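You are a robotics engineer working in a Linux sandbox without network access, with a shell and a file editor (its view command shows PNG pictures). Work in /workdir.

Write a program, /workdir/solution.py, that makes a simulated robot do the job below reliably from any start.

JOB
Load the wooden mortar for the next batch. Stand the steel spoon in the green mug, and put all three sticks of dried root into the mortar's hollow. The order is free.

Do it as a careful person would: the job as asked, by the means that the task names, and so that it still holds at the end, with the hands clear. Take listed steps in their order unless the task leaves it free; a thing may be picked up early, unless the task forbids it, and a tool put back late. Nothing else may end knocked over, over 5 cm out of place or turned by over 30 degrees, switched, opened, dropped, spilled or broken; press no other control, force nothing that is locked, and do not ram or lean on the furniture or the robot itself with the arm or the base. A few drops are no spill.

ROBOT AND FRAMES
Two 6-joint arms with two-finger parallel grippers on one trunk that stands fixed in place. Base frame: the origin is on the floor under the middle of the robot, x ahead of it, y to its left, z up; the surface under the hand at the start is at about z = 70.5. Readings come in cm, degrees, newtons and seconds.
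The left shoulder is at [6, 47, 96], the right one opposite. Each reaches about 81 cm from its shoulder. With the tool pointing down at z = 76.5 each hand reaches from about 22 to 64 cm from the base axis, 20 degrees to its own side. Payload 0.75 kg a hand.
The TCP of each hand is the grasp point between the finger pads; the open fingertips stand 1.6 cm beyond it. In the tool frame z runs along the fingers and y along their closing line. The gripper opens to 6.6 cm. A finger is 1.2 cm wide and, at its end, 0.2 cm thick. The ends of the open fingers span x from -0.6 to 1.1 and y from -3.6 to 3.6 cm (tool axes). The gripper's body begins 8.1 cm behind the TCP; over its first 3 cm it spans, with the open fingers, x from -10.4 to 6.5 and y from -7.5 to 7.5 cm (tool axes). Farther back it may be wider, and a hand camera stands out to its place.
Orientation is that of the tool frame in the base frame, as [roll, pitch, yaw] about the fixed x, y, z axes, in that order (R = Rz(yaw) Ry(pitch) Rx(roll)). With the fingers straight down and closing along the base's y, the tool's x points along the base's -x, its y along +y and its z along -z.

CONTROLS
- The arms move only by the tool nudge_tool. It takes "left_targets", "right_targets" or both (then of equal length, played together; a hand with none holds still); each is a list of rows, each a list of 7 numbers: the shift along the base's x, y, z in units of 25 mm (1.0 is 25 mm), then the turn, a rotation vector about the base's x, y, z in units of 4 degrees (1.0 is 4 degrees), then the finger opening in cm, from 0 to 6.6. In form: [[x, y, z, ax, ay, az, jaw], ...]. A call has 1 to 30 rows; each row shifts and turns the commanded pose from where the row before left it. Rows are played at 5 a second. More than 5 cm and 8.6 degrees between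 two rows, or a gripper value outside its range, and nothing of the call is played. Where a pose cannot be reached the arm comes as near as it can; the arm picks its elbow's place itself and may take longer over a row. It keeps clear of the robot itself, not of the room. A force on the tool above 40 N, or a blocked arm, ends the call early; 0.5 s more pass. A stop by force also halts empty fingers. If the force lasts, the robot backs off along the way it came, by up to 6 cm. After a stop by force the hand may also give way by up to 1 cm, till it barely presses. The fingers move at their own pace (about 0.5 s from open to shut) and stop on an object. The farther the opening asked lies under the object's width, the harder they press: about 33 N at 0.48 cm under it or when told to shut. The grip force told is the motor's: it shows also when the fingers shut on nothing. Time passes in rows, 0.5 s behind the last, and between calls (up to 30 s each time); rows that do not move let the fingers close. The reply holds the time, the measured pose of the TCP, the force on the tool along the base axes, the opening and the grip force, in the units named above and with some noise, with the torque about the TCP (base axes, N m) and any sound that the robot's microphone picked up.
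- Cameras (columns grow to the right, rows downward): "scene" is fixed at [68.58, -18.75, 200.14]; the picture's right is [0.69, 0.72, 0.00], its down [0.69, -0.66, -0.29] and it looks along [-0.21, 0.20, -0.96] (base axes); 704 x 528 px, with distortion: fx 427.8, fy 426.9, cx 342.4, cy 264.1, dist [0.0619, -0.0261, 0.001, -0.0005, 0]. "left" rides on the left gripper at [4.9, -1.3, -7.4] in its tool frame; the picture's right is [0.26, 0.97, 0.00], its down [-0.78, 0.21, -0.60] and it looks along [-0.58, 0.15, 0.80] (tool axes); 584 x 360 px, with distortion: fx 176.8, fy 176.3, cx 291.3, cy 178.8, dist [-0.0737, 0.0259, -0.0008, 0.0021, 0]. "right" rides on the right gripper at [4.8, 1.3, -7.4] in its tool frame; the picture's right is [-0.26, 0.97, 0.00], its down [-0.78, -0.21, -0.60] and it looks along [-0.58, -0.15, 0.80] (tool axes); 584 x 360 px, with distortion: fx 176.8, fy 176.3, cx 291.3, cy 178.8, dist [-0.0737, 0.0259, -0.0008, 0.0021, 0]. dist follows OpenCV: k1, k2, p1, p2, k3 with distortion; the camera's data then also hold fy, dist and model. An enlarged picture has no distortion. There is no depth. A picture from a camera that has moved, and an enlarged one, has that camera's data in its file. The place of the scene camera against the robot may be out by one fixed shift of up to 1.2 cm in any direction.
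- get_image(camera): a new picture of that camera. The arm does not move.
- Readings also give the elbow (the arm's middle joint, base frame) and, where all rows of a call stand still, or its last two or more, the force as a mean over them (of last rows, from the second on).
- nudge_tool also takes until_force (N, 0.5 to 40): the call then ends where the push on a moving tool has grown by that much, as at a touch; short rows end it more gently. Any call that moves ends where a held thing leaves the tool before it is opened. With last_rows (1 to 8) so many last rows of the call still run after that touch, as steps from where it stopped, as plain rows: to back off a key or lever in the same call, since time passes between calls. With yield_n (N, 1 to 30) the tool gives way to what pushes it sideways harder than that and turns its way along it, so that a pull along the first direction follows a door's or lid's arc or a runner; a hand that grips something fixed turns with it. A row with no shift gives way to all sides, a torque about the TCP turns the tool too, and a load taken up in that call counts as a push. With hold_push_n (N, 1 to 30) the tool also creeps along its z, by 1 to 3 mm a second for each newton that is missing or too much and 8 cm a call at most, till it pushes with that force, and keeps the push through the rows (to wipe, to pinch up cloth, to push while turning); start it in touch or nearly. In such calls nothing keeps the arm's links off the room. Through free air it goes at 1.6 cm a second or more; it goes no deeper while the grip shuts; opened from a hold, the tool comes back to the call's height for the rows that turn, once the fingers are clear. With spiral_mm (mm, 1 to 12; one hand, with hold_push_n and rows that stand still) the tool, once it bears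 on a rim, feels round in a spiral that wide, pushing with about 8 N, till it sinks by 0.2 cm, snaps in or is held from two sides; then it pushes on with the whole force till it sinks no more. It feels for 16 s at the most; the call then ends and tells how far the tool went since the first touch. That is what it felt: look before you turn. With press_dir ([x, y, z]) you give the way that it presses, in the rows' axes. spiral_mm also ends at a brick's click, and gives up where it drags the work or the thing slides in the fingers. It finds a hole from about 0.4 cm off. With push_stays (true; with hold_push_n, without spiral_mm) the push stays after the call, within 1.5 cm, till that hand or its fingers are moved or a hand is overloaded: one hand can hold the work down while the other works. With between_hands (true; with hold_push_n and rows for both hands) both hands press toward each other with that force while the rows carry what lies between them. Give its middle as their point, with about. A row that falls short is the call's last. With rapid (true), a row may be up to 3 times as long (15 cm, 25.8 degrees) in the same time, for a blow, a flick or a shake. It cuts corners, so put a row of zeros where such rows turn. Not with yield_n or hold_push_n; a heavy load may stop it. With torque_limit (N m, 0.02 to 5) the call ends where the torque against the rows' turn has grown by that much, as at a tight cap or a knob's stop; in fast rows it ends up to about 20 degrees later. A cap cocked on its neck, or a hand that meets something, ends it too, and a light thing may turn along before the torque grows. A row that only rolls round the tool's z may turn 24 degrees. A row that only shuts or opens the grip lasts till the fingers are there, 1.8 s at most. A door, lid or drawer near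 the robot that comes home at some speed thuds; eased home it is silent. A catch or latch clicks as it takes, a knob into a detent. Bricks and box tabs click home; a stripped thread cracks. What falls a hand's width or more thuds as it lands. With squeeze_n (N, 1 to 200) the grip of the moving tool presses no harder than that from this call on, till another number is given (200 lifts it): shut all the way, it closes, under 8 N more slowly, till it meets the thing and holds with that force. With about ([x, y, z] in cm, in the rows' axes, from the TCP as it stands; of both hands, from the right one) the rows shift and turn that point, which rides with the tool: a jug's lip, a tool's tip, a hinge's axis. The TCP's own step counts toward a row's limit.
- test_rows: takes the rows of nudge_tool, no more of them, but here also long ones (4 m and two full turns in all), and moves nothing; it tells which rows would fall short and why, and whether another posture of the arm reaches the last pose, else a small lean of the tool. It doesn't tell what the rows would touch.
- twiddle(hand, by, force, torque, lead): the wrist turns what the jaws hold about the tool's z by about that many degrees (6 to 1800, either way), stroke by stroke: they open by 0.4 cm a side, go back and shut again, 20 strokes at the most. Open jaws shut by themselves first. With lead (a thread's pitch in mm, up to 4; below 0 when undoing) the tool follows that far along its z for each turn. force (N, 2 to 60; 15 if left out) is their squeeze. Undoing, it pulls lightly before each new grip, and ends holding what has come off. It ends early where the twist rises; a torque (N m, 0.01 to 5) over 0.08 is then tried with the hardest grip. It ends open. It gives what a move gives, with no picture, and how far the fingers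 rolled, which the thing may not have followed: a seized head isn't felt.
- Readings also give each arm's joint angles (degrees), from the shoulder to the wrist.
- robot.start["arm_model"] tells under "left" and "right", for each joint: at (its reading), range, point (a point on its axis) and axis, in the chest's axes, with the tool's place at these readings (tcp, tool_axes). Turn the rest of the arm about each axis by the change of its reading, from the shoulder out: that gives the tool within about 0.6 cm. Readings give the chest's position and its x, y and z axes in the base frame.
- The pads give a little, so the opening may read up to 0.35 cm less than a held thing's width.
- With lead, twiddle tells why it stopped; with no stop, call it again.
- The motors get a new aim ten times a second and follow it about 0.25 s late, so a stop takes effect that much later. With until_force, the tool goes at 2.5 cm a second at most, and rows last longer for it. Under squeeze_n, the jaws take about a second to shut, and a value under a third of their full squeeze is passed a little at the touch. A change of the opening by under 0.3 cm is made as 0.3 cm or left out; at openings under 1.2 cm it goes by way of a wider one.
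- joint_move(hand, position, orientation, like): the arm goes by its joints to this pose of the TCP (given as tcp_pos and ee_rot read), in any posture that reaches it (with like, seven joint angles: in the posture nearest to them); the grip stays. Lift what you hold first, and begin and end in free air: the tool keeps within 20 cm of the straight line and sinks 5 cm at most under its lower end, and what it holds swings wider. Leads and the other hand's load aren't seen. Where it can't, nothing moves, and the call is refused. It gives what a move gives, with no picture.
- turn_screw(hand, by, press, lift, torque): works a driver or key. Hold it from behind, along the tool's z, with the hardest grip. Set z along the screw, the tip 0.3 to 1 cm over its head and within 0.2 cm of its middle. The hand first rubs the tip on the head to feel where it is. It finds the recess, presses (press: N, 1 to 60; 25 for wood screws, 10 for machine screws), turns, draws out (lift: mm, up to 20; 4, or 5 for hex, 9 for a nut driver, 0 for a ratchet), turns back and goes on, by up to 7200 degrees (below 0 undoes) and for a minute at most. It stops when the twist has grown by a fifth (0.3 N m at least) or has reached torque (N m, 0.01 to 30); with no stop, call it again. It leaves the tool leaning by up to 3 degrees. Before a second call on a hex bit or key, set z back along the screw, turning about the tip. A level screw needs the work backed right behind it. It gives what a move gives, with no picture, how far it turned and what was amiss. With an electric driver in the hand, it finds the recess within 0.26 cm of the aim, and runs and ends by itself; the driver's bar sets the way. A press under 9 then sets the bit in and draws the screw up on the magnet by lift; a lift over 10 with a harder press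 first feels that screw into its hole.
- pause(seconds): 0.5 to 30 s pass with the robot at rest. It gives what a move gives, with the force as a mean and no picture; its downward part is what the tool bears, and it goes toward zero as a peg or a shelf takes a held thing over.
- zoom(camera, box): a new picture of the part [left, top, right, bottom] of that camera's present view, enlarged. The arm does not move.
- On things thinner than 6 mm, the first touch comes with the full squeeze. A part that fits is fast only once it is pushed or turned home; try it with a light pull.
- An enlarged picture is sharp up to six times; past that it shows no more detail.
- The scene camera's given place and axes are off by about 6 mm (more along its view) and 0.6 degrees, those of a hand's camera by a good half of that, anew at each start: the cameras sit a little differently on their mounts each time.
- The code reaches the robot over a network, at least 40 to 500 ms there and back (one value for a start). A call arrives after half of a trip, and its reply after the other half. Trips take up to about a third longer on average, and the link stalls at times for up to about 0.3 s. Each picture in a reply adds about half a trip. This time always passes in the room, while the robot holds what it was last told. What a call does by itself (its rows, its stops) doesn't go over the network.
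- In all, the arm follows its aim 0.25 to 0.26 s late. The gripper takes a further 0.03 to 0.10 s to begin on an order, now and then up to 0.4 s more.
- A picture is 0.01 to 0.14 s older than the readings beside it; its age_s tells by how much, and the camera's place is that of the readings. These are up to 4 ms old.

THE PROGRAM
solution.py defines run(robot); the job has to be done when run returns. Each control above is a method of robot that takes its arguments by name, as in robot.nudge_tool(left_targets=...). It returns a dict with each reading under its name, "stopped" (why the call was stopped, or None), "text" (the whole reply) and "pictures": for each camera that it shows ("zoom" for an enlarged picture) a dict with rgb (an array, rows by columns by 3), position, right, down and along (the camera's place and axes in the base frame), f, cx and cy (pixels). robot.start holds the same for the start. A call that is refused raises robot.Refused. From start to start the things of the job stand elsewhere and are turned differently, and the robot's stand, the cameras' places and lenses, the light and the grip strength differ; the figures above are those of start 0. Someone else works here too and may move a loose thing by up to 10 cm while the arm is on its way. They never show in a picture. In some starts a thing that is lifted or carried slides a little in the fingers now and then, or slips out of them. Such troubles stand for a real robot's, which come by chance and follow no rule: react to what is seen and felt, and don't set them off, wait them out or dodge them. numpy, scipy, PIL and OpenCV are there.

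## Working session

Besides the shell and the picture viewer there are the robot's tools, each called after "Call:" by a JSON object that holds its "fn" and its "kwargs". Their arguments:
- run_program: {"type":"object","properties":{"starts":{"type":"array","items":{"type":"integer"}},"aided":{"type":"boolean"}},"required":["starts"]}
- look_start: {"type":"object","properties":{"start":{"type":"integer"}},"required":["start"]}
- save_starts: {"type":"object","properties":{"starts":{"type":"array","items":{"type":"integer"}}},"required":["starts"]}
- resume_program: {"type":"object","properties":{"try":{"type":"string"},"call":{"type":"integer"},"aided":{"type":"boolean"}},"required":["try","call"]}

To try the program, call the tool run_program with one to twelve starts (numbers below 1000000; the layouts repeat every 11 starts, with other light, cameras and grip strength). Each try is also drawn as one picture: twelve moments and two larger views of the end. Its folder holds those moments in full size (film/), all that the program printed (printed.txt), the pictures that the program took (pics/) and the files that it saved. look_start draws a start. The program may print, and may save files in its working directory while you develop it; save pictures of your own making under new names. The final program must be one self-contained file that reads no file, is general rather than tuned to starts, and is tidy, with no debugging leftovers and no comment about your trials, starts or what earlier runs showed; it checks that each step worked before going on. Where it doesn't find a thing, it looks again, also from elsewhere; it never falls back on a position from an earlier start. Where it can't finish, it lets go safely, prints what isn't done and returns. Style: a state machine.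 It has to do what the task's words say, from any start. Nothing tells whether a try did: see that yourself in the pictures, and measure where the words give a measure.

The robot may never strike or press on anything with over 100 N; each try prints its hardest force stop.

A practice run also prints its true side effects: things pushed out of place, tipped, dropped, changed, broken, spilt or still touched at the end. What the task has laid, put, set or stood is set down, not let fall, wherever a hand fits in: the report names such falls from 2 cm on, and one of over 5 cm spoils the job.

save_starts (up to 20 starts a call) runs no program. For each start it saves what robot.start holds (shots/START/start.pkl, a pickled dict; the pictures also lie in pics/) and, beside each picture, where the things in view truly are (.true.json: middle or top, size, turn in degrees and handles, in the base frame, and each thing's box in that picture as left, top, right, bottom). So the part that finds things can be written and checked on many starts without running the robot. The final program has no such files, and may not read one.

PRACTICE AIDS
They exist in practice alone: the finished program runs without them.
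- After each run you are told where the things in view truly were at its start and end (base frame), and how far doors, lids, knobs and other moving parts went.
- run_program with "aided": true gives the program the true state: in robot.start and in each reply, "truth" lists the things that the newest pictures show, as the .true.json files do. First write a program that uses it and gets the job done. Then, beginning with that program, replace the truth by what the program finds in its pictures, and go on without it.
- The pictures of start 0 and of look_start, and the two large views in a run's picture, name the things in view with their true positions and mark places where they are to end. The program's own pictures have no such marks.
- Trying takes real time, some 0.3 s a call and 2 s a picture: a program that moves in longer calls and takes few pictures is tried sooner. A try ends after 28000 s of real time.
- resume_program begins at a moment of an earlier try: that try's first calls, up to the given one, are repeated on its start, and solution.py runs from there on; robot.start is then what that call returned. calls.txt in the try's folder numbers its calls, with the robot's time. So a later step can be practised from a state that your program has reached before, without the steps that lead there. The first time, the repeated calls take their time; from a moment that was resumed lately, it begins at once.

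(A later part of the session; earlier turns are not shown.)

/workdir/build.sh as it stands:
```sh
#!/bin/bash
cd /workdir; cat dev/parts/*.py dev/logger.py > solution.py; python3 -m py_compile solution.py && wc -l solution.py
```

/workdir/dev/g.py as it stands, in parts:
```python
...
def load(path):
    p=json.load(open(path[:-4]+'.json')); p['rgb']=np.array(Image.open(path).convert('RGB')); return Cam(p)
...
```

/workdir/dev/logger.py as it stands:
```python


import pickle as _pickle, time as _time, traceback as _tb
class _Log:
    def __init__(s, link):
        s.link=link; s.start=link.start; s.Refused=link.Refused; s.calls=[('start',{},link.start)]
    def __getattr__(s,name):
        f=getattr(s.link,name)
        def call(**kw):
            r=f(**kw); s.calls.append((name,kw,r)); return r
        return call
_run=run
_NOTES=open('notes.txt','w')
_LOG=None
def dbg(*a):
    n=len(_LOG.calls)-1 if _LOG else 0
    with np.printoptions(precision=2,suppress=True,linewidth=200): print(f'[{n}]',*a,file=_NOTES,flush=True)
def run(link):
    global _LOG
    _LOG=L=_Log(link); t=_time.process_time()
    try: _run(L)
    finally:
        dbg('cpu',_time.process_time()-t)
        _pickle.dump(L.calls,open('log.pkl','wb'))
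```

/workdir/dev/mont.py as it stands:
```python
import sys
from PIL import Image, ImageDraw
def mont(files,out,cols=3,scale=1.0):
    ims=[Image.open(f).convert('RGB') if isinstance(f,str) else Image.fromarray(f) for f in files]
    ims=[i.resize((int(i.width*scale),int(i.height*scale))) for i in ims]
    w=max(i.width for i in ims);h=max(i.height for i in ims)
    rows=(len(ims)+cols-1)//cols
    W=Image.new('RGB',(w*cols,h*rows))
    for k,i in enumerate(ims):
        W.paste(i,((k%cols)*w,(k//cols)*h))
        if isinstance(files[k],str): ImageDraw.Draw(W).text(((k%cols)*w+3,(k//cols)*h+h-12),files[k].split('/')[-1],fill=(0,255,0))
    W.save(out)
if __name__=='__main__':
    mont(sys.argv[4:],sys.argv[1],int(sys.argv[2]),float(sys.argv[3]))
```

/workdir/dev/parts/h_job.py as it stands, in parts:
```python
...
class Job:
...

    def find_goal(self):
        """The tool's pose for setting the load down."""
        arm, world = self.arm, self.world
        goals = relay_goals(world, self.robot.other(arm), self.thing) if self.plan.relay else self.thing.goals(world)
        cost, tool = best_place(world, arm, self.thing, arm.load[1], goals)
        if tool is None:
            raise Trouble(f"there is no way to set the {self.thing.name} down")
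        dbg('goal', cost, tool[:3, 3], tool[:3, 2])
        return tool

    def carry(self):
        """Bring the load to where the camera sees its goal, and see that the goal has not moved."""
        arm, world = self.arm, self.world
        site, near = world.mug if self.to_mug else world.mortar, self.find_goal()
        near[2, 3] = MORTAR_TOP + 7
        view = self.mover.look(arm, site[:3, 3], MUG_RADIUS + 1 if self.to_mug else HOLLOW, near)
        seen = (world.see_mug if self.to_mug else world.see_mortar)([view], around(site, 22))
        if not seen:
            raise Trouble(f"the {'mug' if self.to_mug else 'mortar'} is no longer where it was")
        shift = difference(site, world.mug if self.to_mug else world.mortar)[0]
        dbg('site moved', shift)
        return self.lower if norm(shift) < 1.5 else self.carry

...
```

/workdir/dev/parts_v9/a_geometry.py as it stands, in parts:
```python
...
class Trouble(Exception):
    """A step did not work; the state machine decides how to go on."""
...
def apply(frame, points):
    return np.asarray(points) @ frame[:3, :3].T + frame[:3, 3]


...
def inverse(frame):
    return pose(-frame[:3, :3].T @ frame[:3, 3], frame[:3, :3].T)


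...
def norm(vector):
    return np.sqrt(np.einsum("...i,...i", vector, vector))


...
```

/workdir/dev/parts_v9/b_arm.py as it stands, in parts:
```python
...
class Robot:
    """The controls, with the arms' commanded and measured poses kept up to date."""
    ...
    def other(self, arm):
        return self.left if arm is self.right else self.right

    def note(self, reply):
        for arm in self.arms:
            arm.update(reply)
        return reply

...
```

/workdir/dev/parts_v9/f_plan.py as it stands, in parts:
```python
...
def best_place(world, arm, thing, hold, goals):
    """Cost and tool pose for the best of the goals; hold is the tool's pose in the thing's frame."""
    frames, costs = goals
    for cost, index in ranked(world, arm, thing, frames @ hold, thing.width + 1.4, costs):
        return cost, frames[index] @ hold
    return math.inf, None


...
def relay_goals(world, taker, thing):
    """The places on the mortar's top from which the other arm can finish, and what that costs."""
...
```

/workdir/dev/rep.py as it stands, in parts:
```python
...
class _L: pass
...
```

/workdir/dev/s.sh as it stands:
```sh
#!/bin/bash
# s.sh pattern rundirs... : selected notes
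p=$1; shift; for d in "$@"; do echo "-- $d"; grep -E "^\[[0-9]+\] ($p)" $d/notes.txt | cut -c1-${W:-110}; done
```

```bash
cd /workdir; dev/s.sh "TROUBLE|plan|width|seen" runs/011_start41 runs/011_start42 runs/011_start44 | cut -c1-105; python3 dev/slide.py runs/011_start*
```

```text
-- runs/011_start41
[21] plan spoon [51.52 -3.84 84.01] right False 0.8339663671658017 [ 0.44 -0.   -0.9 ]
[25] seen [ 0.05 -0.33 -0.08] [ 2.29 -0.18 -0.06]
[27] seen [ 0.08 -0.02 -0.  ] [-1.44  0.13 -0.02]
[31] width 0.77 [-7.  -7.7  7.8] [ 0.12 -0.   -0.27]
[44] plan stick of root [43.4  40.8  71.65] left True 0.9996527272756945 [ 0.  0. -1.]
[47] seen [ 0.2 -0.   0. ] [0. 0. 0.]
[49] seen [-0. -0.  0.] [0. 0. 0.]
[52] width 3.14 [-7.7  0.4  6.5] [-0.21  0.16  0.09]
[62] plan stick of root [27.79 -5.15 84.18] right False 0.6601893413658155 [ 0.  0. -1.]
[65] seen [-0.2   0.2  -0.03] [-0.52 -0.16 -0.96]
[67] seen [-0. -0.  0.] [0. 0. 0.]
[70] width 3.05 [1.7 2.6 7.3] [ 0.13 -0.1   0.08]
[81] plan stick of root [46.8  25.6  71.65] left True 1.15246253173489 [ 0.  0. -1.]
[84] seen [0.2 0.  0. ] [0. 0. 0.]
[86] seen [ 0. -0.  0.] [0. 0. 0.]
[89] width 3.02 [-10.9   6.5   6.2] [-0.06 -0.05  0.01]
[100] plan stick of root [27.86 -5.46 84.22] right False 0.8255948907993528 [ 0.  0. -1.]
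[103] seen [-0.2  -0.   -0.07] [ 0.12  0.1  -0.62]
[105] seen [-0.4 -5.   0. ] [0. 0. 0.]
[105] plan stick of root [ 27.26 -10.46  84.15] right False 0.8289168825546986 [ 0.  0. -1.]
[107] seen [ 0. -0.  0.] [0. 0. 0.]
[109] seen [-0. -0.  0.] [0. 0. 0.]
[112] width 3.02 [0.8 2.  7.9] [-0.02 -0.04  0.17]
[123] plan stick of root [37.4  19.   71.65] left True 1.33533686923102 [ 0.  0. -1.]
[126] seen [0.2 0.2 0. ] [0. 0. 0.]
[128] seen [-0.  0.  0.] [0. 0. 0.]
[131] width 2.69 [-1.1  0.1  7. ] [-0.35  0.04  0.15]
[132] TROUBLE stopped in row 4 (left hand): the held thing left the tool; the commanded pose is now the m
[158] plan stick of root [37.8  19.   71.65] left True 1.6939740660418006 [ 0.47 -0.   -0.88]
[161] seen [-0.2 -0.   0. ] [0. 0. 0.]
[163] seen [0.2 0.  0. ] [0. 0. 0.]
[166] width 2.81 [ 1.7 -4.9  5.4] [-0.11 -0.   -0.04]
[177] plan stick of root [29.32 -4.07 84.34] right False 1.1572300664304713 [ 0.  0. -1.]
[180] seen [-0.    0.4  -0.19] [ 0.32 -0.31 -0.09]
[182] seen [ 0.2 -0.   0. ] [0. 0. 0.]
[186] width 2.83 [ 3.2  5.2 10.7] [ 0.07  0.02 -0.03]
-- runs/011_start42
[21] plan spoon [ 34.48 -18.69  83.5 ] right False 0.6721176659339627 [ 0.31 -0.   -0.95]
[24] seen [-0.05 -0.05  0.01] [4.51 0.56 0.84]
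[26] seen [-0.06  0.01  0.  ] [ 3.73  0.39 -0.82]
[29] width 0.76 [ 7.1  4.4 11.4] [-0.15  0.08 -0.03]
[42] plan stick of root [48.   35.   71.65] left True 1.2340331518641097 [ 0.47 -0.   -0.88]
[45] seen [ 0.4 -0.   0. ] [0. 0. 0.]
[47] seen [ 0.2 -0.   0. ] [0. 0. 4.]
[51] width 3.01 [-7.5  3.7  5.9] [-0.13  0.17 -0.  ]
[61] plan stick of root [30.88 -1.74 84.62] right False 0.6578830363467274 [ 0.  0. -1.]
[65] seen [-0.    0.6  -0.47] [ 0.09  0.07 -3.24]
[67] seen [ 0.2 -0.2  0. ] [0. 0. 0.]
[71] width 2.89 [ 0.5 -0.5  8.2] [-0.1   0.1  -0.01]
[83] plan stick of root [38.4  27.6  71.65] left False 2.2720719471926842 [-0.47  0.   -0.88]
[86] seen [0.4 0.  0. ] [ 0.  0. -4.]
[88] seen [ 0.2 -0.   0. ] [0. 0. 0.]
[91] width 2.78 [-10.    3.9   6.6] [-0.19 -0.    0.08]
[103] plan stick of root [46.6  15.4  71.65] left False 3.0045656055590784 [-0.47  0.   -0.88]
[105] seen [-0.   3.6  0. ] [ 0.  0. -4.]
[105] plan stick of root [46.6  19.   71.65] left False 2.9869505524247537 [-0.47  0.   -0.88]
[107] seen [ 0.2 -0.   0. ] [0. 0. 0.]
[109] seen [ 0.  -0.2  0. ] [0. 0. 0.]
[112] width 3.0 [-12.7   6.5   5.4] [-0.13  0.14  0.04]
[113] TROUBLE there is no way to set the stick of root down
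[115] TROUBLE there is no way to set the stick of root down
[117] TROUBLE there is no way to set the stick of root down
[148] plan stick of root [30.23 -2.06 84.15] right False 1.6237502557770158 [ 0.  0. -1.]
[151] seen [-0.   0.4  0. ] [0. 0. 0.]
[153] seen [ 0.2 -0.2  0. ] [0. 0. 0.]
[156] width 3.01 [ -6.5 -10.    2.4] [-0.07  0.23 -0.08]
-- runs/011_start44
[21] plan spoon [ 42.79 -24.13  83.99] right False 0.6742510356961007 [ 0.31 -0.   -0.95]
[24] seen [ 0.13 -0.04  0.02] [-1.34 -6.38  0.1 ]
[26] seen [-0.02  0.01 -0.01] [-0.09 -0.31  0.1 ]
[29] width 0.78 [ 3.4  4.1 13.9] [ 0.13 -0.12 -0.18]
[43] plan stick of root [38.   44.6  71.65] left False 3.121736406913236 [-0.24  0.   -0.97]
[47] seen [-0.2 -0.   0. ] [0. 0. 0.]
[49] seen [-0.  -0.2  0. ] [0. 0. 0.]
[52] width 2.92 [-4.9  1.8  5.5] [-0.04  0.02  0.03]
[63] plan stick of root [41.6  19.2  71.65] left False 2.857936120940512 [-0.56  0.   -0.83]
[65] seen [ 0.2 -0.   0. ] [0. 0. 0.]
[67] seen [-0.  -0.2  0. ] [0. 0. 0.]
[70] width 3.02 [-6.1  4.4  7.4] [-0.06  0.18 -0.01]
[71] TROUBLE stopped in row 4 (left hand): the held thing left the tool; the commanded pose is now the me
[97] plan stick of root [41.6  19.2  71.65] left False 2.9889614927634574 [ 0.56  0.   -0.83]
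[100] seen [ 0.4 -0.   0. ] [0. 0. 4.]
[102] seen [-0.2  0.4  0. ] [0. 0. 0.]
[105] width 2.98 [-7.1  6.8  5.3] [-0.02 -0.07  0.03]
[117] plan stick of root [28.4  18.6  71.65] left False 2.8235345069158986 [-0.24  0.17 -0.96]
[119] seen [-0.   0.2  0. ] [0. 0. 0.]
[121] seen [0.2 0.  0. ] [0. 0. 0.]
[125] width 2.98 [-4.8  5.4  6.2] [-0.13  0.11 -0.05]
011_start34 S29:dx-1.0 dz+0.0 w-0.61 a+7 | r51:dx-0.0 dz+0.2 w+0.00 a+0 | r71:dx-0.0 dz+0.1 w-0.01 a+3 | r90:dx-0.1 dz+1.2 w-0.51 a+36 | r111:dx-0.4 dz-0.1 w-0.05 a+4
011_start40 S29:dx-0.6 dz+0.2 w+0.00 a+1 | r51:dx-0.2 dz-0.4 w+0.00 a+1 | r68:dx-0.3 dz-0.1 w+0.00 a+0 | r87:dx+0.2 dz-0.6 w+0.00 a-2 | r107:dx+0.1 dz-0.0 w-0.42 a+27 | r126:dx-0.2 dz-0.0 w-0.02 a+0
011_start41 S31:dx+0.1 dz-0.4 w-0.60 a+3 | r52:dx-0.3 dz-0.1 w+0.00 a+1 | r70:dx+0.1 dz-0.1 w-0.03 a+3 | r89:dx-0.4 dz-0.0 w+0.00 a+2 | r112:dx+0.1 dz-0.0 w+0.00 a+0 | r131:dx+0.0 dz+0.0 w+0.00 a+0 | r166:dx+0.5 dz-0.1 w+0.00 a+1 | r186:dx-0.1 dz+0.1 w+0.00 a+0
011_start42 S29:dx+0.3 dz+0.1 w+0.00 a-2 | r51:dx-0.4 dz+0.5 w+0.00 a+1 | r71:dx-0.3 dz+0.1 w-0.01 a+0 | r91:dx-0.8 dz+0.7 w-0.02 a+19 | r112:dx+0.4 dz+0.7 w-0.01 a+0 | r156:dx-0.4 dz+0.1 w+0.00 a+1
011_start43 S29:dx-0.4 dz-1.1 w+0.00 a+0 | r51:dx-0.1 dz-0.1 w+0.00 a+0 | r69:dx-0.2 dz-0.1 w-0.04 a+5 | r87:dx-0.3 dz-1.0 w-0.14 a+23
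011_start44 S29:dx+1.5 dz+1.0 w+0.00 a-2 | r52:dx+0.4 dz+0.1 w+0.00 a-1 | r70:dx+0.0 dz+0.0 w+0.00 a+0 | r105:dx+1.0 dz+0.0 w-0.56 a+22 | r125:dx+0.3 dz+0.1 w+0.00 a-2
```

```bash
cd /workdir; cat > dev/slide2.py <<'E'
exec(open('/workdir/dev/rep.py').read())
# slide2.py run:from : time series of a carry
for arg in sys.argv[1:]:
    d,a0=arg.split(':'); a0=int(a0); C=pickle.load(open('/workdir/runs/'+d+'/log.pkl','rb')); l=_L(); l.start=C[0][2]; R=Robot(l); print(arg)
    for n,(name,kw,r) in enumerate(C[1:],1):
        if 'left_tcp_pos' in r: R.note(r)
        else: continue
        if n<a0: continue
        held=[a for a in R.arms if r[a.name+'_finger_force']>8 and a.width>0.05]
        if not held: break
        a=held[0]
        c=[t for t in r.get('truth') or [] if ('spoon' if a.width<1.5 else 'root') in t['name'] and norm(np.array(t['centre'])-a.reading[:3,3])<6]
        if c:
            t=min(c,key=lambda t:norm(np.array(t['centre'])-a.reading[:3,3])); p=apply(inverse(a.reading),t['centre'])
            print('  ',n,'tcp',a.reading[:3,3].round(1),'in hand',p.round(1),'w',a.width,'tilt',t['tilt'],'F',a.force)
E
python3 dev/slide2.py 011_start34:29 011_start41:31 011_start34:90 011_start40:107 011_start44:105
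```

```text
011_start34:29
   29 tcp [ 44.8 -19.8  84.3] in hand [ 2.5 -0.6  1.1] w 0.76 tilt 18 F [-0.3 -1.1  7.9]
   30 tcp [ 44.8 -19.8  87.5] in hand [ 2.5 -0.5  1.2] w 0.76 tilt 17 F [-3.3 -2.  -9. ]
   31 tcp [ 41.5 -28.2  88.7] in hand [ 2.2 -0.5  1.5] w 0.76 tilt 26 F [15.   9.5 -2.3]
   33 tcp [ 39.9 -39.2  93.5] in hand [ 1.6 -0.1  1.6] w 0.76 tilt 73 F [-14.4   5.2   0.6]
   34 tcp [ 39.7 -39.2  88.4] in hand [ 1.5 -0.2  1.6] w 0.76 tilt 74 F [ 3.8 -1.   5.2]
   35 tcp [ 39.7 -39.4  84.2] in hand [ 1.4 -0.3  1.6] w 0.74 tilt 74 F [ 3.5 -0.7  5.4]
   36 tcp [ 39.7 -39.3  82.4] in hand [ 1.6 -0.5  1.2] w 0.15 tilt 93 F [-11.3   2.   11.1]
011_start41:31
   31 tcp [48.6 -3.4 84.7] in hand [1.8 0.3 2. ] w 0.77 tilt 17 F [-7.  -7.7  7.8]
   32 tcp [48.4 -3.4 86.9] in hand [1.8 0.2 1.9] w 0.77 tilt 16 F [ 0.4  0.  -9.8]
   33 tcp [ 54.5 -41.5  88.2] in hand [1.9 0.1 1.9] w 0.77 tilt 21 F [1.5 0.8 5.8]
   35 tcp [ 45.9 -38.9  93.7] in hand [ 1.9 -0.5  1.5] w 0.17 tilt 96 F [15.7 -0.9 -6.2]
   36 tcp [ 45.5 -39.1  89. ] in hand [ 1.9 -0.6  1.5] w 0.17 tilt 96 F [ 2.  -1.1  5.9]
   37 tcp [ 45.4 -38.9  84.6] in hand [ 1.9 -0.7  1.6] w 0.17 tilt 95 F [0.2 0.7 5. ]
   38 tcp [ 45.6 -38.9  82.9] in hand [ 1.9 -0.7  1.6] w 0.17 tilt 95 F [-8.7 -0.2  6.8]
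011_start34:90
   90 tcp [46.6 28.  72.2] in hand [0.3 0.5 0.6] w 3.0 tilt 0 F [-10.2   7.1   6.5]
   91 tcp [46.5 28.  75.7] in hand [0.3 0.5 0.7] w 3.0 tilt 0 F [11.  -7.  -9.3]
   92 tcp [40.9 -4.9 90.2] in hand [0.3 0.2 1.8] w 2.49 tilt 33 F [-10.9  20.1  -1.7]
   94 tcp [41.7 -7.  82.3] in hand [0.2 0.2 1.8] w 2.49 tilt 36 F [-11.3  19.5   3.1]
   95 tcp [41.9 -7.2 80.3] in hand [0.2 0.3 1.8] w 2.49 tilt 35 F [-12.5  19.6   3.2]
   96 tcp [42.4 -7.5 80.1] in hand [0.2 0.3 1.8] w 2.49 tilt 36 F [-6.4 11.3 12.6]
011_start40:107
   107 tcp [47.9 20.8 72.3] in hand [0.6 0.2 0.5] w 2.99 tilt 1 F [-11.1   5.    4.5]
   108 tcp [47.9 20.8 75.8] in hand [0.7 0.1 0.5] w 2.99 tilt 1 F [ 7.  -5.3 -8.6]
   109 tcp [43.6  4.3 88.2] in hand [ 0.4 -0.2  0.7] w 2.99 tilt 29 F [-15.1  21.4  -2.3]
   111 tcp [29.9 -8.7 88.2] in hand [ 0.6 -0.1  0.1] w 2.99 tilt 2 F [ 11.8 -28.9  -0.9]
   112 tcp [29.8 -8.8 89.4] in hand [ 0.7 -0.1  0.1] w 2.99 tilt 1 F [-9.8 26.  -3.6]
   113 tcp [29.7 -8.8 89. ] in hand [ 0.7 -0.1  0.1] w 2.99 tilt 1 F [-9.9 26.2 -3. ]
   114 tcp [29.6 -8.7 87. ] in hand [ 0.6 -0.2  0.1] w 2.99 tilt 1 F [ 0.8 -5.8  5.3]
   115 tcp [29.8 -8.9 85.3] in hand [ 0.7 -0.5  0.5] w 2.57 tilt 28 F [  5.6 -16.6  13.1]
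011_start44:105
   105 tcp [41.9 20.4 72.5] in hand [ 1.7  0.1 -0.1] w 2.98 tilt 0 F [-7.1  6.8  5.3]
   106 tcp [41.8 20.4 76. ] in hand [ 1.7  0.1 -0.1] w 2.98 tilt 1 F [ 13.7 -14.3  -9.8]
   107 tcp [46.7 -4.6 90.5] in hand [2.8 0.2 0.1] w 2.42 tilt 24 F [-15.3  15.6   0.1]
   108 tcp [46.7 -4.6 90.4] in hand [2.7 0.2 0.1] w 2.42 tilt 23 F [-15.1  17.9  -0.8]
   110 tcp [ 37.8 -14.4  83.4] in hand [2.7 0.3 0. ] w 2.42 tilt 22 F [ 2.  -3.4  4.7]
   111 tcp [ 37.7 -14.6  81.4] in hand [2.6 0.3 0. ] w 2.42 tilt 22 F [-11.7  22.9   2.8]
   112 tcp [ 37.8 -14.9  79.9] in hand [ 2.6  0.2 -0.1] w 2.42 tilt 22 F [-4.7  7.3  5.3]
```

```bash
cd /workdir; python3 - <<'E'
p='dev/parts/h_job.py'; s=open(p).read()
old=s[s.index('    def find_goal(self):'):s.index('    def carry(self):')]
new='''    def find_goal(self):
        """The tool's pose for setting the load down. Where this arm cannot finish after all, the other takes over."""
        arm, world = self.arm, self.world
        for self.plan.relay in (True,) if self.plan.relay else (False, True):
            goals = relay_goals(world, self.robot.other(arm), self.thing) if self.plan.relay else self.thing.goals(world)
            cost, tool = best_place(world, arm, self.thing, arm.load[1], goals)
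            if tool is not None:
                dbg('goal', cost, tool[:3, 3], tool[:3, 2])
                return tool
        raise Trouble(f"there is no way to set the {self.thing.name} down")

'''
s=s.replace(old,new)
s=s.replace('''        site, near = world.mug if self.to_mug else world.mortar, self.find_goal()
''','''        near = self.find_goal()
        site = world.mug if self.to_mug else world.mortar
''')
open(p,'w').write(s)
E
./build.sh
```

```text
1550 solution.py
```

Call:
{"fn": "run_program", "kwargs": {"starts": [45,46,47,48,49,50,51,52,53,54,55,56], "aided": true}}

```text
start 45: the program ran to its end; ended at 281 s after 150 calls; force stops 0; side effects: none; picture: runs/012_start45/film.png
truly, at the start (base frame, cm): steel spoon middle [43.3, -22.1, 83.8], turned -133.0 degrees; mug middle [38.7, -42.7, 75.2], turned -103.0 degrees; phone stand middle [83.9, 78.5, 89.5], turned -5.0 degrees; stick of dried root middle [37.6, 25.9, 71.6], turned 129.0 degrees; wooden mortar middle [42.9, -8.7, 76.7], turned -133.0 degrees; stick of dried root middle [47.3, 28.2, 71.7], turned 61.0 degrees; stick of dried root middle [39.3, 36.9, 71.6], turned -179.0 degrees; blue pail middle [68.3, 45.3, 80.4], turned -90.0 degrees
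truly, at the end (base frame, cm): steel spoon middle [39.7, -38.4, 78.8], turned -96.0 degrees; mug middle [38.7, -42.7, 75.2], turned -103.0 degrees; phone stand middle [83.9, 78.5, 89.5], turned -5.0 degrees; stick of dried root middle [39.9, -11.4, 78.0], turned 135.0 degrees; wooden mortar middle [42.9, -8.7, 76.7], turned -133.0 degrees; stick of dried root middle [43.0, -8.5, 78.1], turned 131.0 degrees; stick of dried root middle [42.8, -8.9, 75.9], turned -133.0 degrees; blue pail middle [68.3, 45.3, 80.4], turned -90.0 degrees; white dosing cup middle [73.2, 41.4, 74.1], turned -90.0 degrees
truly, parts that move: bristles of the flat brush turns from -45 (shut) to 45 (open) degrees: 1.3 at the start, 1.3 to 1.3 on the way, 1.3 at the end
Done.

start 46: the program ran to its end; ended at 202 s after 127 calls; force stops 0; side effects: none; picture: runs/012_start46/film.png
truly, at the start (base frame, cm): steel spoon middle [33.5, -1.2, 83.8], turned 179.0 degrees; mug middle [41.6, -32.3, 75.2], turned 52.0 degrees; phone stand middle [78.2, 72.7, 89.5], turned -19.0 degrees; stick of dried root middle [32.5, 36.8, 71.6], turned 175.0 degrees; wooden mortar middle [43.1, 8.1, 76.7], turned 179.0 degrees; stick of dried root middle [35.8, 25.3, 71.7], turned -168.0 degrees; stick of dried root middle [44.0, 47.2, 71.6], turned 86.0 degrees; blue pail middle [63.3, 45.3, 80.4], turned -90.0 degrees
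truly, at the end (base frame, cm): steel spoon middle [40.0, -31.0, 78.8], turned -71.0 degrees; mug middle [41.6, -32.3, 75.2], turned 52.0 degrees; phone stand middle [78.2, 72.7, 89.5], turned -19.0 degrees; stick of dried root middle [44.8, 9.9, 76.7], turned 144.0 degrees; wooden mortar middle [43.1, 8.1, 76.7], turned 179.0 degrees; stick of dried root middle [41.3, 5.1, 77.8], turned 166.0 degrees; stick of dried root middle [42.4, 7.5, 76.0], turned -37.0 degrees; blue pail middle [63.3, 45.3, 80.4], turned -90.0 degrees; white dosing cup middle [68.2, 41.4, 74.1], turned -90.0 degrees
truly, parts that move: bristles of the flat brush turns from -45 (shut) to 45 (open) degrees: 1.3 at the start, 1.3 to 1.3 on the way, 1.3 at the end
Done.

start 47: the program ran to its end; ended at 265 s after 144 calls; force stops 0; side effects: none; picture: runs/012_start47/film.png
truly, at the start (base frame, cm): steel spoon middle [51.1, 5.6, 83.8], turned 16.0 degrees; mug middle [41.3, -31.9, 75.2], turned -87.0 degrees; phone stand middle [94.8, 66.8, 89.5], turned 39.0 degrees; stick of dried root middle [44.1, 26.3, 71.6], turned -70.0 degrees; wooden mortar middle [44.4, -6.0, 76.7], turned 16.0 degrees; stick of dried root middle [50.8, 19.5, 71.7], turned 85.0 degrees; stick of dried root middle [44.7, 40.5, 71.6], turned -96.0 degrees
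truly, at the end (base frame, cm): steel spoon middle [43.1, -28.3, 78.7], turned -134.0 degrees; mug middle [41.3, -31.9, 75.2], turned -86.0 degrees; phone stand middle [94.8, 66.8, 89.5], turned 39.0 degrees; stick of dried root middle [44.9, -4.7, 77.9], turned -71.0 degrees; wooden mortar middle [44.4, -6.0, 76.7], turned 16.0 degrees; stick of dried root middle [41.3, -5.2, 77.9], turned 107.0 degrees; stick of dried root middle [44.8, -6.3, 75.9], turned -133.0 degrees; blue pail middle [73.3, 40.3, 80.4], turned -90.0 degrees
truly, parts that move: bristles of the flat brush turns from -45 (shut) to 45 (open) degrees: 1.3 at the start, 1.3 to 1.3 on the way, 1.3 at the end
Done.

start 48: the program ran to its end; ended at 317 s after 183 calls; force stops 0; side effects: none; picture: runs/012_start48/film.png
truly, at the start (base frame, cm): steel spoon middle [51.3, -16.4, 83.8], turned -80.0 degrees; mug middle [46.6, -43.5, 75.2], turned 62.0 degrees; phone stand middle [81.0, 73.0, 89.5], turned -10.0 degrees; stick of dried root middle [38.8, 26.5, 71.6], turned 29.0 degrees; wooden mortar middle [40.4, -8.6, 76.7], turned -80.0 degrees; stick of dried root middle [47.1, 24.0, 71.7], turned -90.0 degrees; stick of dried root middle [43.3, 42.1, 71.6], turned 104.0 degrees
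truly, at the end (base frame, cm): steel spoon middle [45.9, -42.4, 78.8], turned -84.0 degrees; mug middle [46.6, -43.5, 75.2], turned 62.0 degrees; phone stand middle [81.0, 73.0, 89.5], turned -10.0 degrees; stick of dried root middle [43.7, -7.8, 76.7], turned -62.0 degrees; wooden mortar middle [40.4, -8.6, 76.7], turned -80.0 degrees; stick of dried root middle [37.3, -9.4, 77.3], turned -70.0 degrees; stick of dried root middle [40.6, -8.7, 76.0], turned 117.0 degrees; blue pail middle [68.3, 45.3, 80.4], turned -90.0 degrees; white dosing cup middle [73.2, 41.4, 74.1], turned -90.0 degrees
truly, parts that move: bristles of the flat brush turns from -45 (shut) to 45 (open) degrees: 1.3 at the start, 1.3 to 1.3 on the way, 1.3 at the end
grasp: stopped in row 4 (right hand): the held thing left the tool; the commanded pose is now the measured one
Done.

start 49: the program ran to its end; ended at 384 s after 203 calls; force stops 0; side effects: none; picture: runs/012_start49/film.png
truly, at the start (base frame, cm): steel spoon middle [49.8, -13.6, 83.8], turned -8.0 degrees; mug middle [44.9, -51.3, 75.2], turned -141.0 degrees; phone stand middle [83.3, 66.4, 89.5], turned -21.0 degrees; stick of dried root middle [39.1, 14.6, 71.6], turned -53.0 degrees; wooden mortar middle [39.0, -21.4, 76.7], turned -9.0 degrees; stick of dried root middle [50.3, 14.1, 71.7], turned 89.0 degrees; stick of dried root middle [46.5, 27.3, 71.6], turned 70.0 degrees
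truly, at the end (base frame, cm): steel spoon middle [48.5, -48.6, 78.8], turned -134.0 degrees; mug middle [44.9, -51.3, 75.2], turned -141.0 degrees; phone stand middle [83.3, 66.4, 89.5], turned -21.0 degrees; stick of dried root middle [37.1, -19.9, 76.6], turned 38.0 degrees; wooden mortar middle [39.0, -21.4, 76.7], turned -9.0 degrees; stick of dried root middle [40.6, -23.8, 77.3], turned 37.0 degrees; stick of dried root middle [39.4, -21.8, 76.0], turned -145.0 degrees; blue pail middle [68.3, 35.3, 80.4], turned -90.0 degrees; white dosing cup middle [73.2, 31.4, 74.1], turned -90.0 degrees
truly, parts that move: bristles of the flat brush turns from -45 (shut) to 45 (open) degrees: 1.3 at the start, 1.3 to 1.3 on the way, 1.3 at the end
approach: the stick of root is no longer where it was
Done.

start 50: the program ran to its end; ended at 413 s after 214 calls; force stops 0; side effects: none; picture: runs/012_start50/film.png
truly, at the start (base frame, cm): steel spoon middle [53.7, -18.8, 83.8], turned -85.0 degrees; mug middle [45.0, -37.6, 75.2], turned 7.0 degrees; phone stand middle [95.2, 63.9, 89.5], turned 139.0 degrees; stick of dried root middle [36.6, 14.0, 71.6], turned -10.0 degrees; wooden mortar middle [43.6, -10.1, 76.7], turned -85.0 degrees; stick of dried root middle [47.1, 14.0, 71.7], turned -90.0 degrees; stick of dried root middle [35.7, 33.7, 71.6], turned 78.0 degrees
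truly, at the end (base frame, cm): steel spoon middle [43.1, -35.1, 78.8], turned -80.0 degrees; mug middle [45.0, -37.6, 75.2], turned 7.0 degrees; phone stand middle [95.2, 63.9, 89.5], turned 139.0 degrees; stick of dried root middle [42.6, -7.6, 76.8], turned 42.0 degrees; wooden mortar middle [43.6, -10.1, 76.7], turned -85.0 degrees; stick of dried root middle [45.3, -13.0, 77.7], turned -157.0 degrees; stick of dried root middle [43.7, -10.4, 75.9], turned 48.0 degrees; blue pail middle [68.3, 35.3, 80.4], turned -90.0 degrees; white dosing cup middle [73.2, 31.4, 74.1], turned -90.0 degrees
truly, parts that move: bristles of the flat brush turns from -45 (shut) to 45 (open) degrees: 1.3 at the start, 1.3 to 1.3 on the way, 1.3 at the end
grasp: stopped in row 4 (right hand): the held thing left the tool; the commanded pose is now the measured one
Done.

start 51: the program ran to its end; ended at 329 s after 152 calls; force stops 0; side effects: none; picture: runs/012_start51/film.png
truly, at the start (base frame, cm): steel spoon middle [38.9, -20.9, 83.8], turned -159.0 degrees; mug middle [46.2, -43.8, 75.2], turned -22.0 degrees; phone stand middle [88.8, 55.1, 89.5], turned -83.0 degrees; stick of dried root middle [35.0, 21.5, 71.6], turned 136.0 degrees; wooden mortar middle [44.5, -8.8, 76.7], turned -159.0 degrees; stick of dried root middle [47.9, 21.4, 71.7], turned 122.0 degrees; stick of dried root middle [40.2, 37.7, 71.6], turned 102.0 degrees
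truly, at the end (base frame, cm): steel spoon middle [45.8, -40.7, 78.8], turned -109.0 degrees; mug middle [46.2, -43.8, 75.2], turned -22.0 degrees; phone stand middle [88.8, 55.1, 89.5], turned -83.0 degrees; stick of dried root middle [44.3, -7.9, 77.9], turned -72.0 degrees; wooden mortar middle [44.5, -8.8, 76.7], turned -159.0 degrees; stick of dried root middle [41.4, -9.5, 77.8], turned 108.0 degrees; stick of dried root middle [44.5, -9.1, 75.9], turned 48.0 degrees; blue pail middle [68.3, 40.3, 80.4], turned -90.0 degrees; white dosing cup middle [73.2, 36.4, 74.1], turned -90.0 degrees
truly, parts that move: bristles of the flat brush turns from -45 (shut) to 45 (open) degrees: 1.3 at the start, 1.3 to 1.3 on the way, 1.3 at the end
Done.

start 52: the program ran to its end; ended at 343 s after 182 calls; force stops 0; side effects: none; picture: runs/012_start52/film.png
truly, at the start (base frame, cm): steel spoon middle [51.1, -3.6, 83.8], turned -5.0 degrees; mug middle [45.0, -38.4, 75.2], turned 84.0 degrees; phone stand middle [81.8, 81.5, 89.5], turned -80.0 degrees; stick of dried root middle [37.1, 19.2, 71.6], turned 69.0 degrees; wooden mortar middle [40.9, -12.1, 76.7], turned -5.0 degrees; stick of dried root middle [46.5, 25.8, 71.7], turned -140.0 degrees; stick of dried root middle [43.0, 40.9, 71.6], turned -105.0 degrees
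truly, at the end (base frame, cm): steel spoon middle [46.4, -38.1, 78.7], turned -127.0 degrees; mug middle [45.0, -38.4, 75.2], turned 84.0 degrees; phone stand middle [81.8, 81.5, 89.5], turned -80.0 degrees; stick of dried root middle [42.9, -13.4, 76.8], turned -132.0 degrees; wooden mortar middle [40.9, -12.1, 76.7], turned -5.0 degrees; stick of dried root middle [38.8, -10.4, 77.2], turned -127.0 degrees; stick of dried root middle [40.6, -12.0, 76.0], turned 50.0 degrees; blue pail middle [68.3, 45.3, 80.4], turned -90.0 degrees; white dosing cup middle [73.2, 41.4, 74.1], turned -90.0 degrees
truly, parts that move: bristles of the flat brush turns from -45 (shut) to 45 (open) degrees: 1.3 at the start, 1.3 to 1.3 on the way, 1.3 at the end
Done.

start 53: the program ran to its end; ended at 257 s after 140 calls; force stops 0; side effects: none; picture: runs/012_start53/film.png
truly, at the start (base frame, cm): steel spoon middle [34.6, -19.0, 83.8], turned -173.0 degrees; mug middle [37.6, -43.2, 75.2], turned -93.0 degrees; phone stand middle [76.9, 64.0, 89.5], turned 70.0 degrees; stick of dried root middle [39.1, 27.8, 71.6], turned 36.0 degrees; wooden mortar middle [43.0, -8.6, 76.7], turned -173.0 degrees; stick of dried root middle [47.0, 19.0, 71.7], turned -90.0 degrees; stick of dried root middle [48.9, 34.9, 71.6], turned -86.0 degrees
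truly, at the end (base frame, cm): steel spoon middle [38.7, -38.9, 78.8], turned -102.0 degrees; mug middle [37.6, -43.2, 75.2], turned -93.0 degrees; phone stand middle [76.9, 64.0, 89.5], turned 70.0 degrees; stick of dried root middle [42.1, -7.8, 77.7], turned 91.0 degrees; wooden mortar middle [43.0, -8.6, 76.7], turned -173.0 degrees; stick of dried root middle [46.5, -8.4, 77.2], turned -104.0 degrees; stick of dried root middle [42.9, -8.8, 75.9], turned -129.0 degrees; blue pail middle [68.3, 40.3, 80.4], turned -90.0 degrees; white dosing cup middle [73.2, 36.4, 74.1], turned -90.0 degrees
truly, parts that move: bristles of the flat brush turns from -45 (shut) to 45 (open) degrees: 1.3 at the start, 1.3 to 1.3 on the way, 1.3 at the end
Done.

start 54: the program ran to its end; ended at 207 s after 121 calls; force stops 0; side effects: none; picture: runs/012_start54/film.png
truly, at the start (base frame, cm): steel spoon middle [44.2, -14.2, 83.8], turned -88.0 degrees; mug middle [34.3, -44.0, 75.2], turned -65.0 degrees; phone stand middle [88.2, 56.9, 89.5], turned -143.0 degrees; stick of dried root middle [30.0, 23.2, 71.6], turned 63.0 degrees; wooden mortar middle [34.5, -5.1, 76.7], turned -88.0 degrees; stick of dried root middle [44.1, 25.0, 71.7], turned -75.0 degrees; stick of dried root middle [38.6, 33.3, 71.6], turned 1.0 degrees; blue pail middle [63.3, 45.3, 80.4], turned -90.0 degrees
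truly, at the end (base frame, cm): steel spoon middle [34.1, -39.7, 78.8], turned -93.0 degrees; mug middle [34.3, -44.0, 75.2], turned -65.0 degrees; phone stand middle [88.2, 56.9, 89.5], turned -143.0 degrees; stick of dried root middle [31.4, -5.9, 77.0], turned -64.0 degrees; wooden mortar middle [34.5, -5.1, 76.7], turned -88.0 degrees; stick of dried root middle [35.0, -5.6, 77.7], turned -54.0 degrees; stick of dried root middle [35.3, -3.9, 76.0], turned -36.0 degrees; blue pail middle [63.3, 45.3, 80.4], turned -90.0 degrees; white dosing cup middle [68.2, 41.4, 74.1], turned -90.0 degrees
truly, parts that move: bristles of the flat brush turns from -45 (shut) to 45 (open) degrees: 1.3 at the start, 1.3 to 1.3 on the way, 1.3 at the end
Done.

start 55: the program ran to its end; ended at 250 s after 149 calls; force stops 0; side effects: none; picture: runs/012_start55/film.png
truly, at the start (base frame, cm): steel spoon middle [42.7, -24.2, 83.8], turned -102.0 degrees; mug middle [40.3, -49.7, 75.2], turned -86.0 degrees; phone stand middle [77.0, 61.4, 89.5], turned 22.0 degrees; stick of dried root middle [28.7, 18.5, 71.6], turned -77.0 degrees; wooden mortar middle [35.5, -13.0, 76.7], turned -102.0 degrees; stick of dried root middle [42.0, 19.0, 71.7], turned -90.0 degrees; stick of dried root middle [38.3, 44.4, 71.6], turned -150.0 degrees
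truly, at the end (base frame, cm): steel spoon middle [41.4, -45.5, 78.8], turned -111.0 degrees; mug middle [40.3, -49.7, 75.2], turned -86.0 degrees; phone stand middle [77.0, 61.4, 89.5], turned 22.0 degrees; stick of dried root middle [32.0, -12.5, 78.6], turned -70.0 degrees; wooden mortar middle [35.5, -13.0, 76.7], turned -102.0 degrees; stick of dried root middle [35.5, -10.8, 77.9], turned -53.0 degrees; stick of dried root middle [35.5, -13.2, 75.9], turned -134.0 degrees; blue pail middle [63.3, 40.3, 80.4], turned -90.0 degrees; white dosing cup middle [68.2, 36.4, 74.1], turned -90.0 degrees
truly, parts that move: bristles of the flat brush turns from -45 (shut) to 45 (open) degrees: 1.3 at the start, 1.3 to 1.3 on the way, 1.3 at the end; upper pole of the phone stand slides from 0 (shut) to 200 (open) mm: -0 at the start, -0 to -0 on the way, -0 at the end
Done.

start 56: the program ran to its end; ended at 296 s after 164 calls; force stops 0; side effects: none; picture: runs/012_start56/film.png
truly, at the start (base frame, cm): steel spoon middle [43.3, -22.1, 83.8], turned -133.0 degrees; mug middle [38.7, -42.8, 75.2], turned -103.0 degrees; phone stand middle [83.9, 78.5, 89.5], turned -5.0 degrees; stick of dried root middle [37.6, 25.9, 71.6], turned 129.0 degrees; wooden mortar middle [42.9, -8.7, 76.7], turned -133.0 degrees; stick of dried root middle [47.3, 28.2, 71.7], turned 61.0 degrees; stick of dried root middle [39.3, 36.9, 71.6], turned -179.0 degrees
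truly, at the end (base frame, cm): steel spoon middle [39.2, -38.2, 78.9], turned -78.0 degrees; mug middle [38.7, -42.8, 75.2], turned -103.0 degrees; phone stand middle [83.9, 78.5, 89.5], turned -5.0 degrees; stick of dried root middle [39.8, -10.5, 77.9], turned 132.0 degrees; wooden mortar middle [42.9, -8.7, 76.7], turned -133.0 degrees; stick of dried root middle [42.5, -7.3, 77.8], turned -29.0 degrees; stick of dried root middle [43.0, -8.8, 75.9], turned -135.0 degrees; blue pail middle [68.3, 45.3, 80.4], turned -90.0 degrees
truly, parts that move: bristles of the flat brush turns from -45 (shut) to 45 (open) degrees: 1.3 at the start, 1.3 to 1.3 on the way, 1.3 at the end
Not done: only 2 of the sticks are in the hollow
```

```bash
cd /workdir; dev/s.sh "TROUBLE|plan|laid|still" runs/012_start56 | cut -c1-105; python3 dev/slide.py runs/012_start* | cut -c1-200
```

```text
-- runs/012_start56
[21] plan spoon [ 42.65 -22.53  83.9 ] right False 0.6304160102582176 [ 0.31 -0.   -0.95]
[43] plan stick of root [39.4  36.6  71.65] left True 1.6723819159753672 [-0.24 -0.17 -0.96]
[61] plan stick of root [ 28.42 -11.34  84.37] right False 0.585365485306323 [ 0.  0. -1.]
[80] laid 0.7946261763572693 (array([42.01, -9.35, 76.8 ]), 48.00000000000001)
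[80] plan stick of root [47.   27.6  71.65] left False 2.376750267746549 [ 0.47 -0.   -0.88]
[99] laid 0.7695950269699097 (array([42.  , -9.41, 76.8 ]), 148.0)
[99] plan stick of root [37.6  25.4  71.65] left False 2.7883988671890236 [ 0.24  0.   -0.97]
[105] plan stick of root [38.6  19.4  71.65] left False 3.407281241704762 [-0.24  0.17 -0.96]
[108] plan stick of root [39.2  16.   71.65] left False 3.5704618796263268 [-0.24  0.17 -0.96]
[127] laid 0.6819988489151001 (array([ 44.79, -11.45,  76.8 ]), 44.0)
[149] still laid 0.6068576644805123
[149] still laid 0.5051552173413095
[149] still laid 0.139803111848173
[149] laid 0.4330820143222809 (array([ 39.52, -11.48,  78.2 ]), 136.0)
[164] still laid 0.5912373746664967
[164] still laid 0.49241793547965335
[164] laid 0.43375593423843384 (array([ 39.38, -11.53,  78.2 ]), 136.0)
012_start45 S29:dx-1.1 dz+0.4 w-0.02 a+6 | r52:dx-0.1 dz+0.2 w+0.00 a+0 | r72:dx+0.0 dz+0.0 w+0.00 a+0 | r96:dx+0.2 dz-0.3 w+0.00 a+1 | r117:dx-0.5 dz+0.2 w-0.04 a+4
012_start46 S29:dx+0.8 dz+0.3 w+0.00 a-6 | r52:dx-0.4 dz+0.2 w-0.08 a+4 | r73:dx-0.0 dz-0.0 w+0.00 a+0 | r93:dx+0.2 dz+0.0 w-0.03 a+1
012_start47 S30:dx+0.5 dz+0.4 w-0.02 a+2 | r52:dx-0.8 dz+0.1 w+0.00 a+0 | r69:dx+0.3 dz+0.0 w+0.00 a+0 | r93:dx+0.8 dz+0.3 w+0.00 a+1 | r111:dx-0.3 dz-0.1 w+0.00 a+1
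012_start48 S31:dx-0.6 dz-0.1 w-0.59 a+10 | r59:dx+0.8 dz-0.0 w-0.02 a+1 | r77:dx+1.2 dz-0.2 w+0.00 a+1 | r96:dx+0.4 dz-0.1 w+0.00 a-1 | r114:dx+0.0 dz+0.0 w+0.00 a+0 | r149:dx-0.1 dz+0.2 w+0.00 a+1
012_start49 S29:dx-0.2 dz+0.4 w+0.00 a+0 | r51:dx-0.1 dz-0.2 w+0.00 a+1 | r95:dx-0.1 dz-0.1 w+0.00 a+1 | r114:dx+0.1 dz-0.1 w+0.00 a+0 | r132:dx-0.1 dz-0.0 w+0.00 a+1 | r151:dx-0.1 dz-0.2 w+0.00 a+0 |
012_start50 S29:dx-0.1 dz+0.2 w+0.00 a+3 | r51:dx-0.3 dz-0.0 w+0.00 a-1 | r70:dx+0.0 dz+0.0 w+0.00 a+0 | r105:dx-0.2 dz+0.0 w+0.00 a+0 | r126:dx+0.6 dz-0.1 w+0.00 a+0 | r143:dx+0.0 dz+0.1 w+0.00 a-1 |
012_start51 S29:dx-0.6 dz+0.4 w+0.00 a+3 | r57:dx-0.3 dz-0.5 w+0.00 a+0 | r75:dx-0.4 dz+0.0 w+0.00 a+1 | r97:dx+0.2 dz-0.6 w-0.02 a+0 | r118:dx-0.1 dz-0.3 w+0.00 a+0
012_start52 S30:dx+0.1 dz-0.4 w+0.00 a-4 | r55:dx-0.3 dz-0.1 w+0.00 a+1 | r73:dx-0.0 dz-0.0 w+0.00 a+1 | r93:dx+0.2 dz+0.0 w+0.00 a+0 | r111:dx-0.1 dz-0.0 w+0.00 a+0 | r131:dx+0.5 dz-0.0 w+0.00 a+0 | 
012_start53 S29:dx+0.0 dz-0.2 w+0.02 a-1 | r51:dx-0.4 dz+0.4 w+0.00 a+0 | r70:dx-0.3 dz+0.1 w+0.00 a+0 | r89:dx-0.5 dz+0.4 w-0.02 a+2 | r107:dx-0.1 dz+0.4 w+0.00 a+0
012_start54 S29:dx-0.4 dz-1.0 w+0.00 a+0 | r51:dx-0.2 dz-0.1 w+0.00 a+0 | r69:dx-0.2 dz-0.3 w+0.00 a+1 | r87:dx-1.4 dz-0.2 w+0.00 a+23
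012_start55 S29:dx+1.6 dz+0.9 w+0.00 a-2 | r57:dx+0.3 dz-0.1 w-0.02 a+0 | r75:dx+0.3 dz-0.1 w+0.00 a+0 | r95:dx+0.1 dz+0.0 w+0.00 a+0 | r114:dx+0.5 dz-0.0 w+0.00 a+0
012_start56 S29:dx-1.0 dz+0.1 w-0.58 a+8 | r52:dx-0.1 dz+0.2 w-0.04 a+0 | r69:dx+0.0 dz+0.0 w+0.00 a+0 | r88:dx+0.1 dz+1.0 w-0.48 a+33 | r116:dx-0.3 dz-0.1 w+0.00 a+1
```

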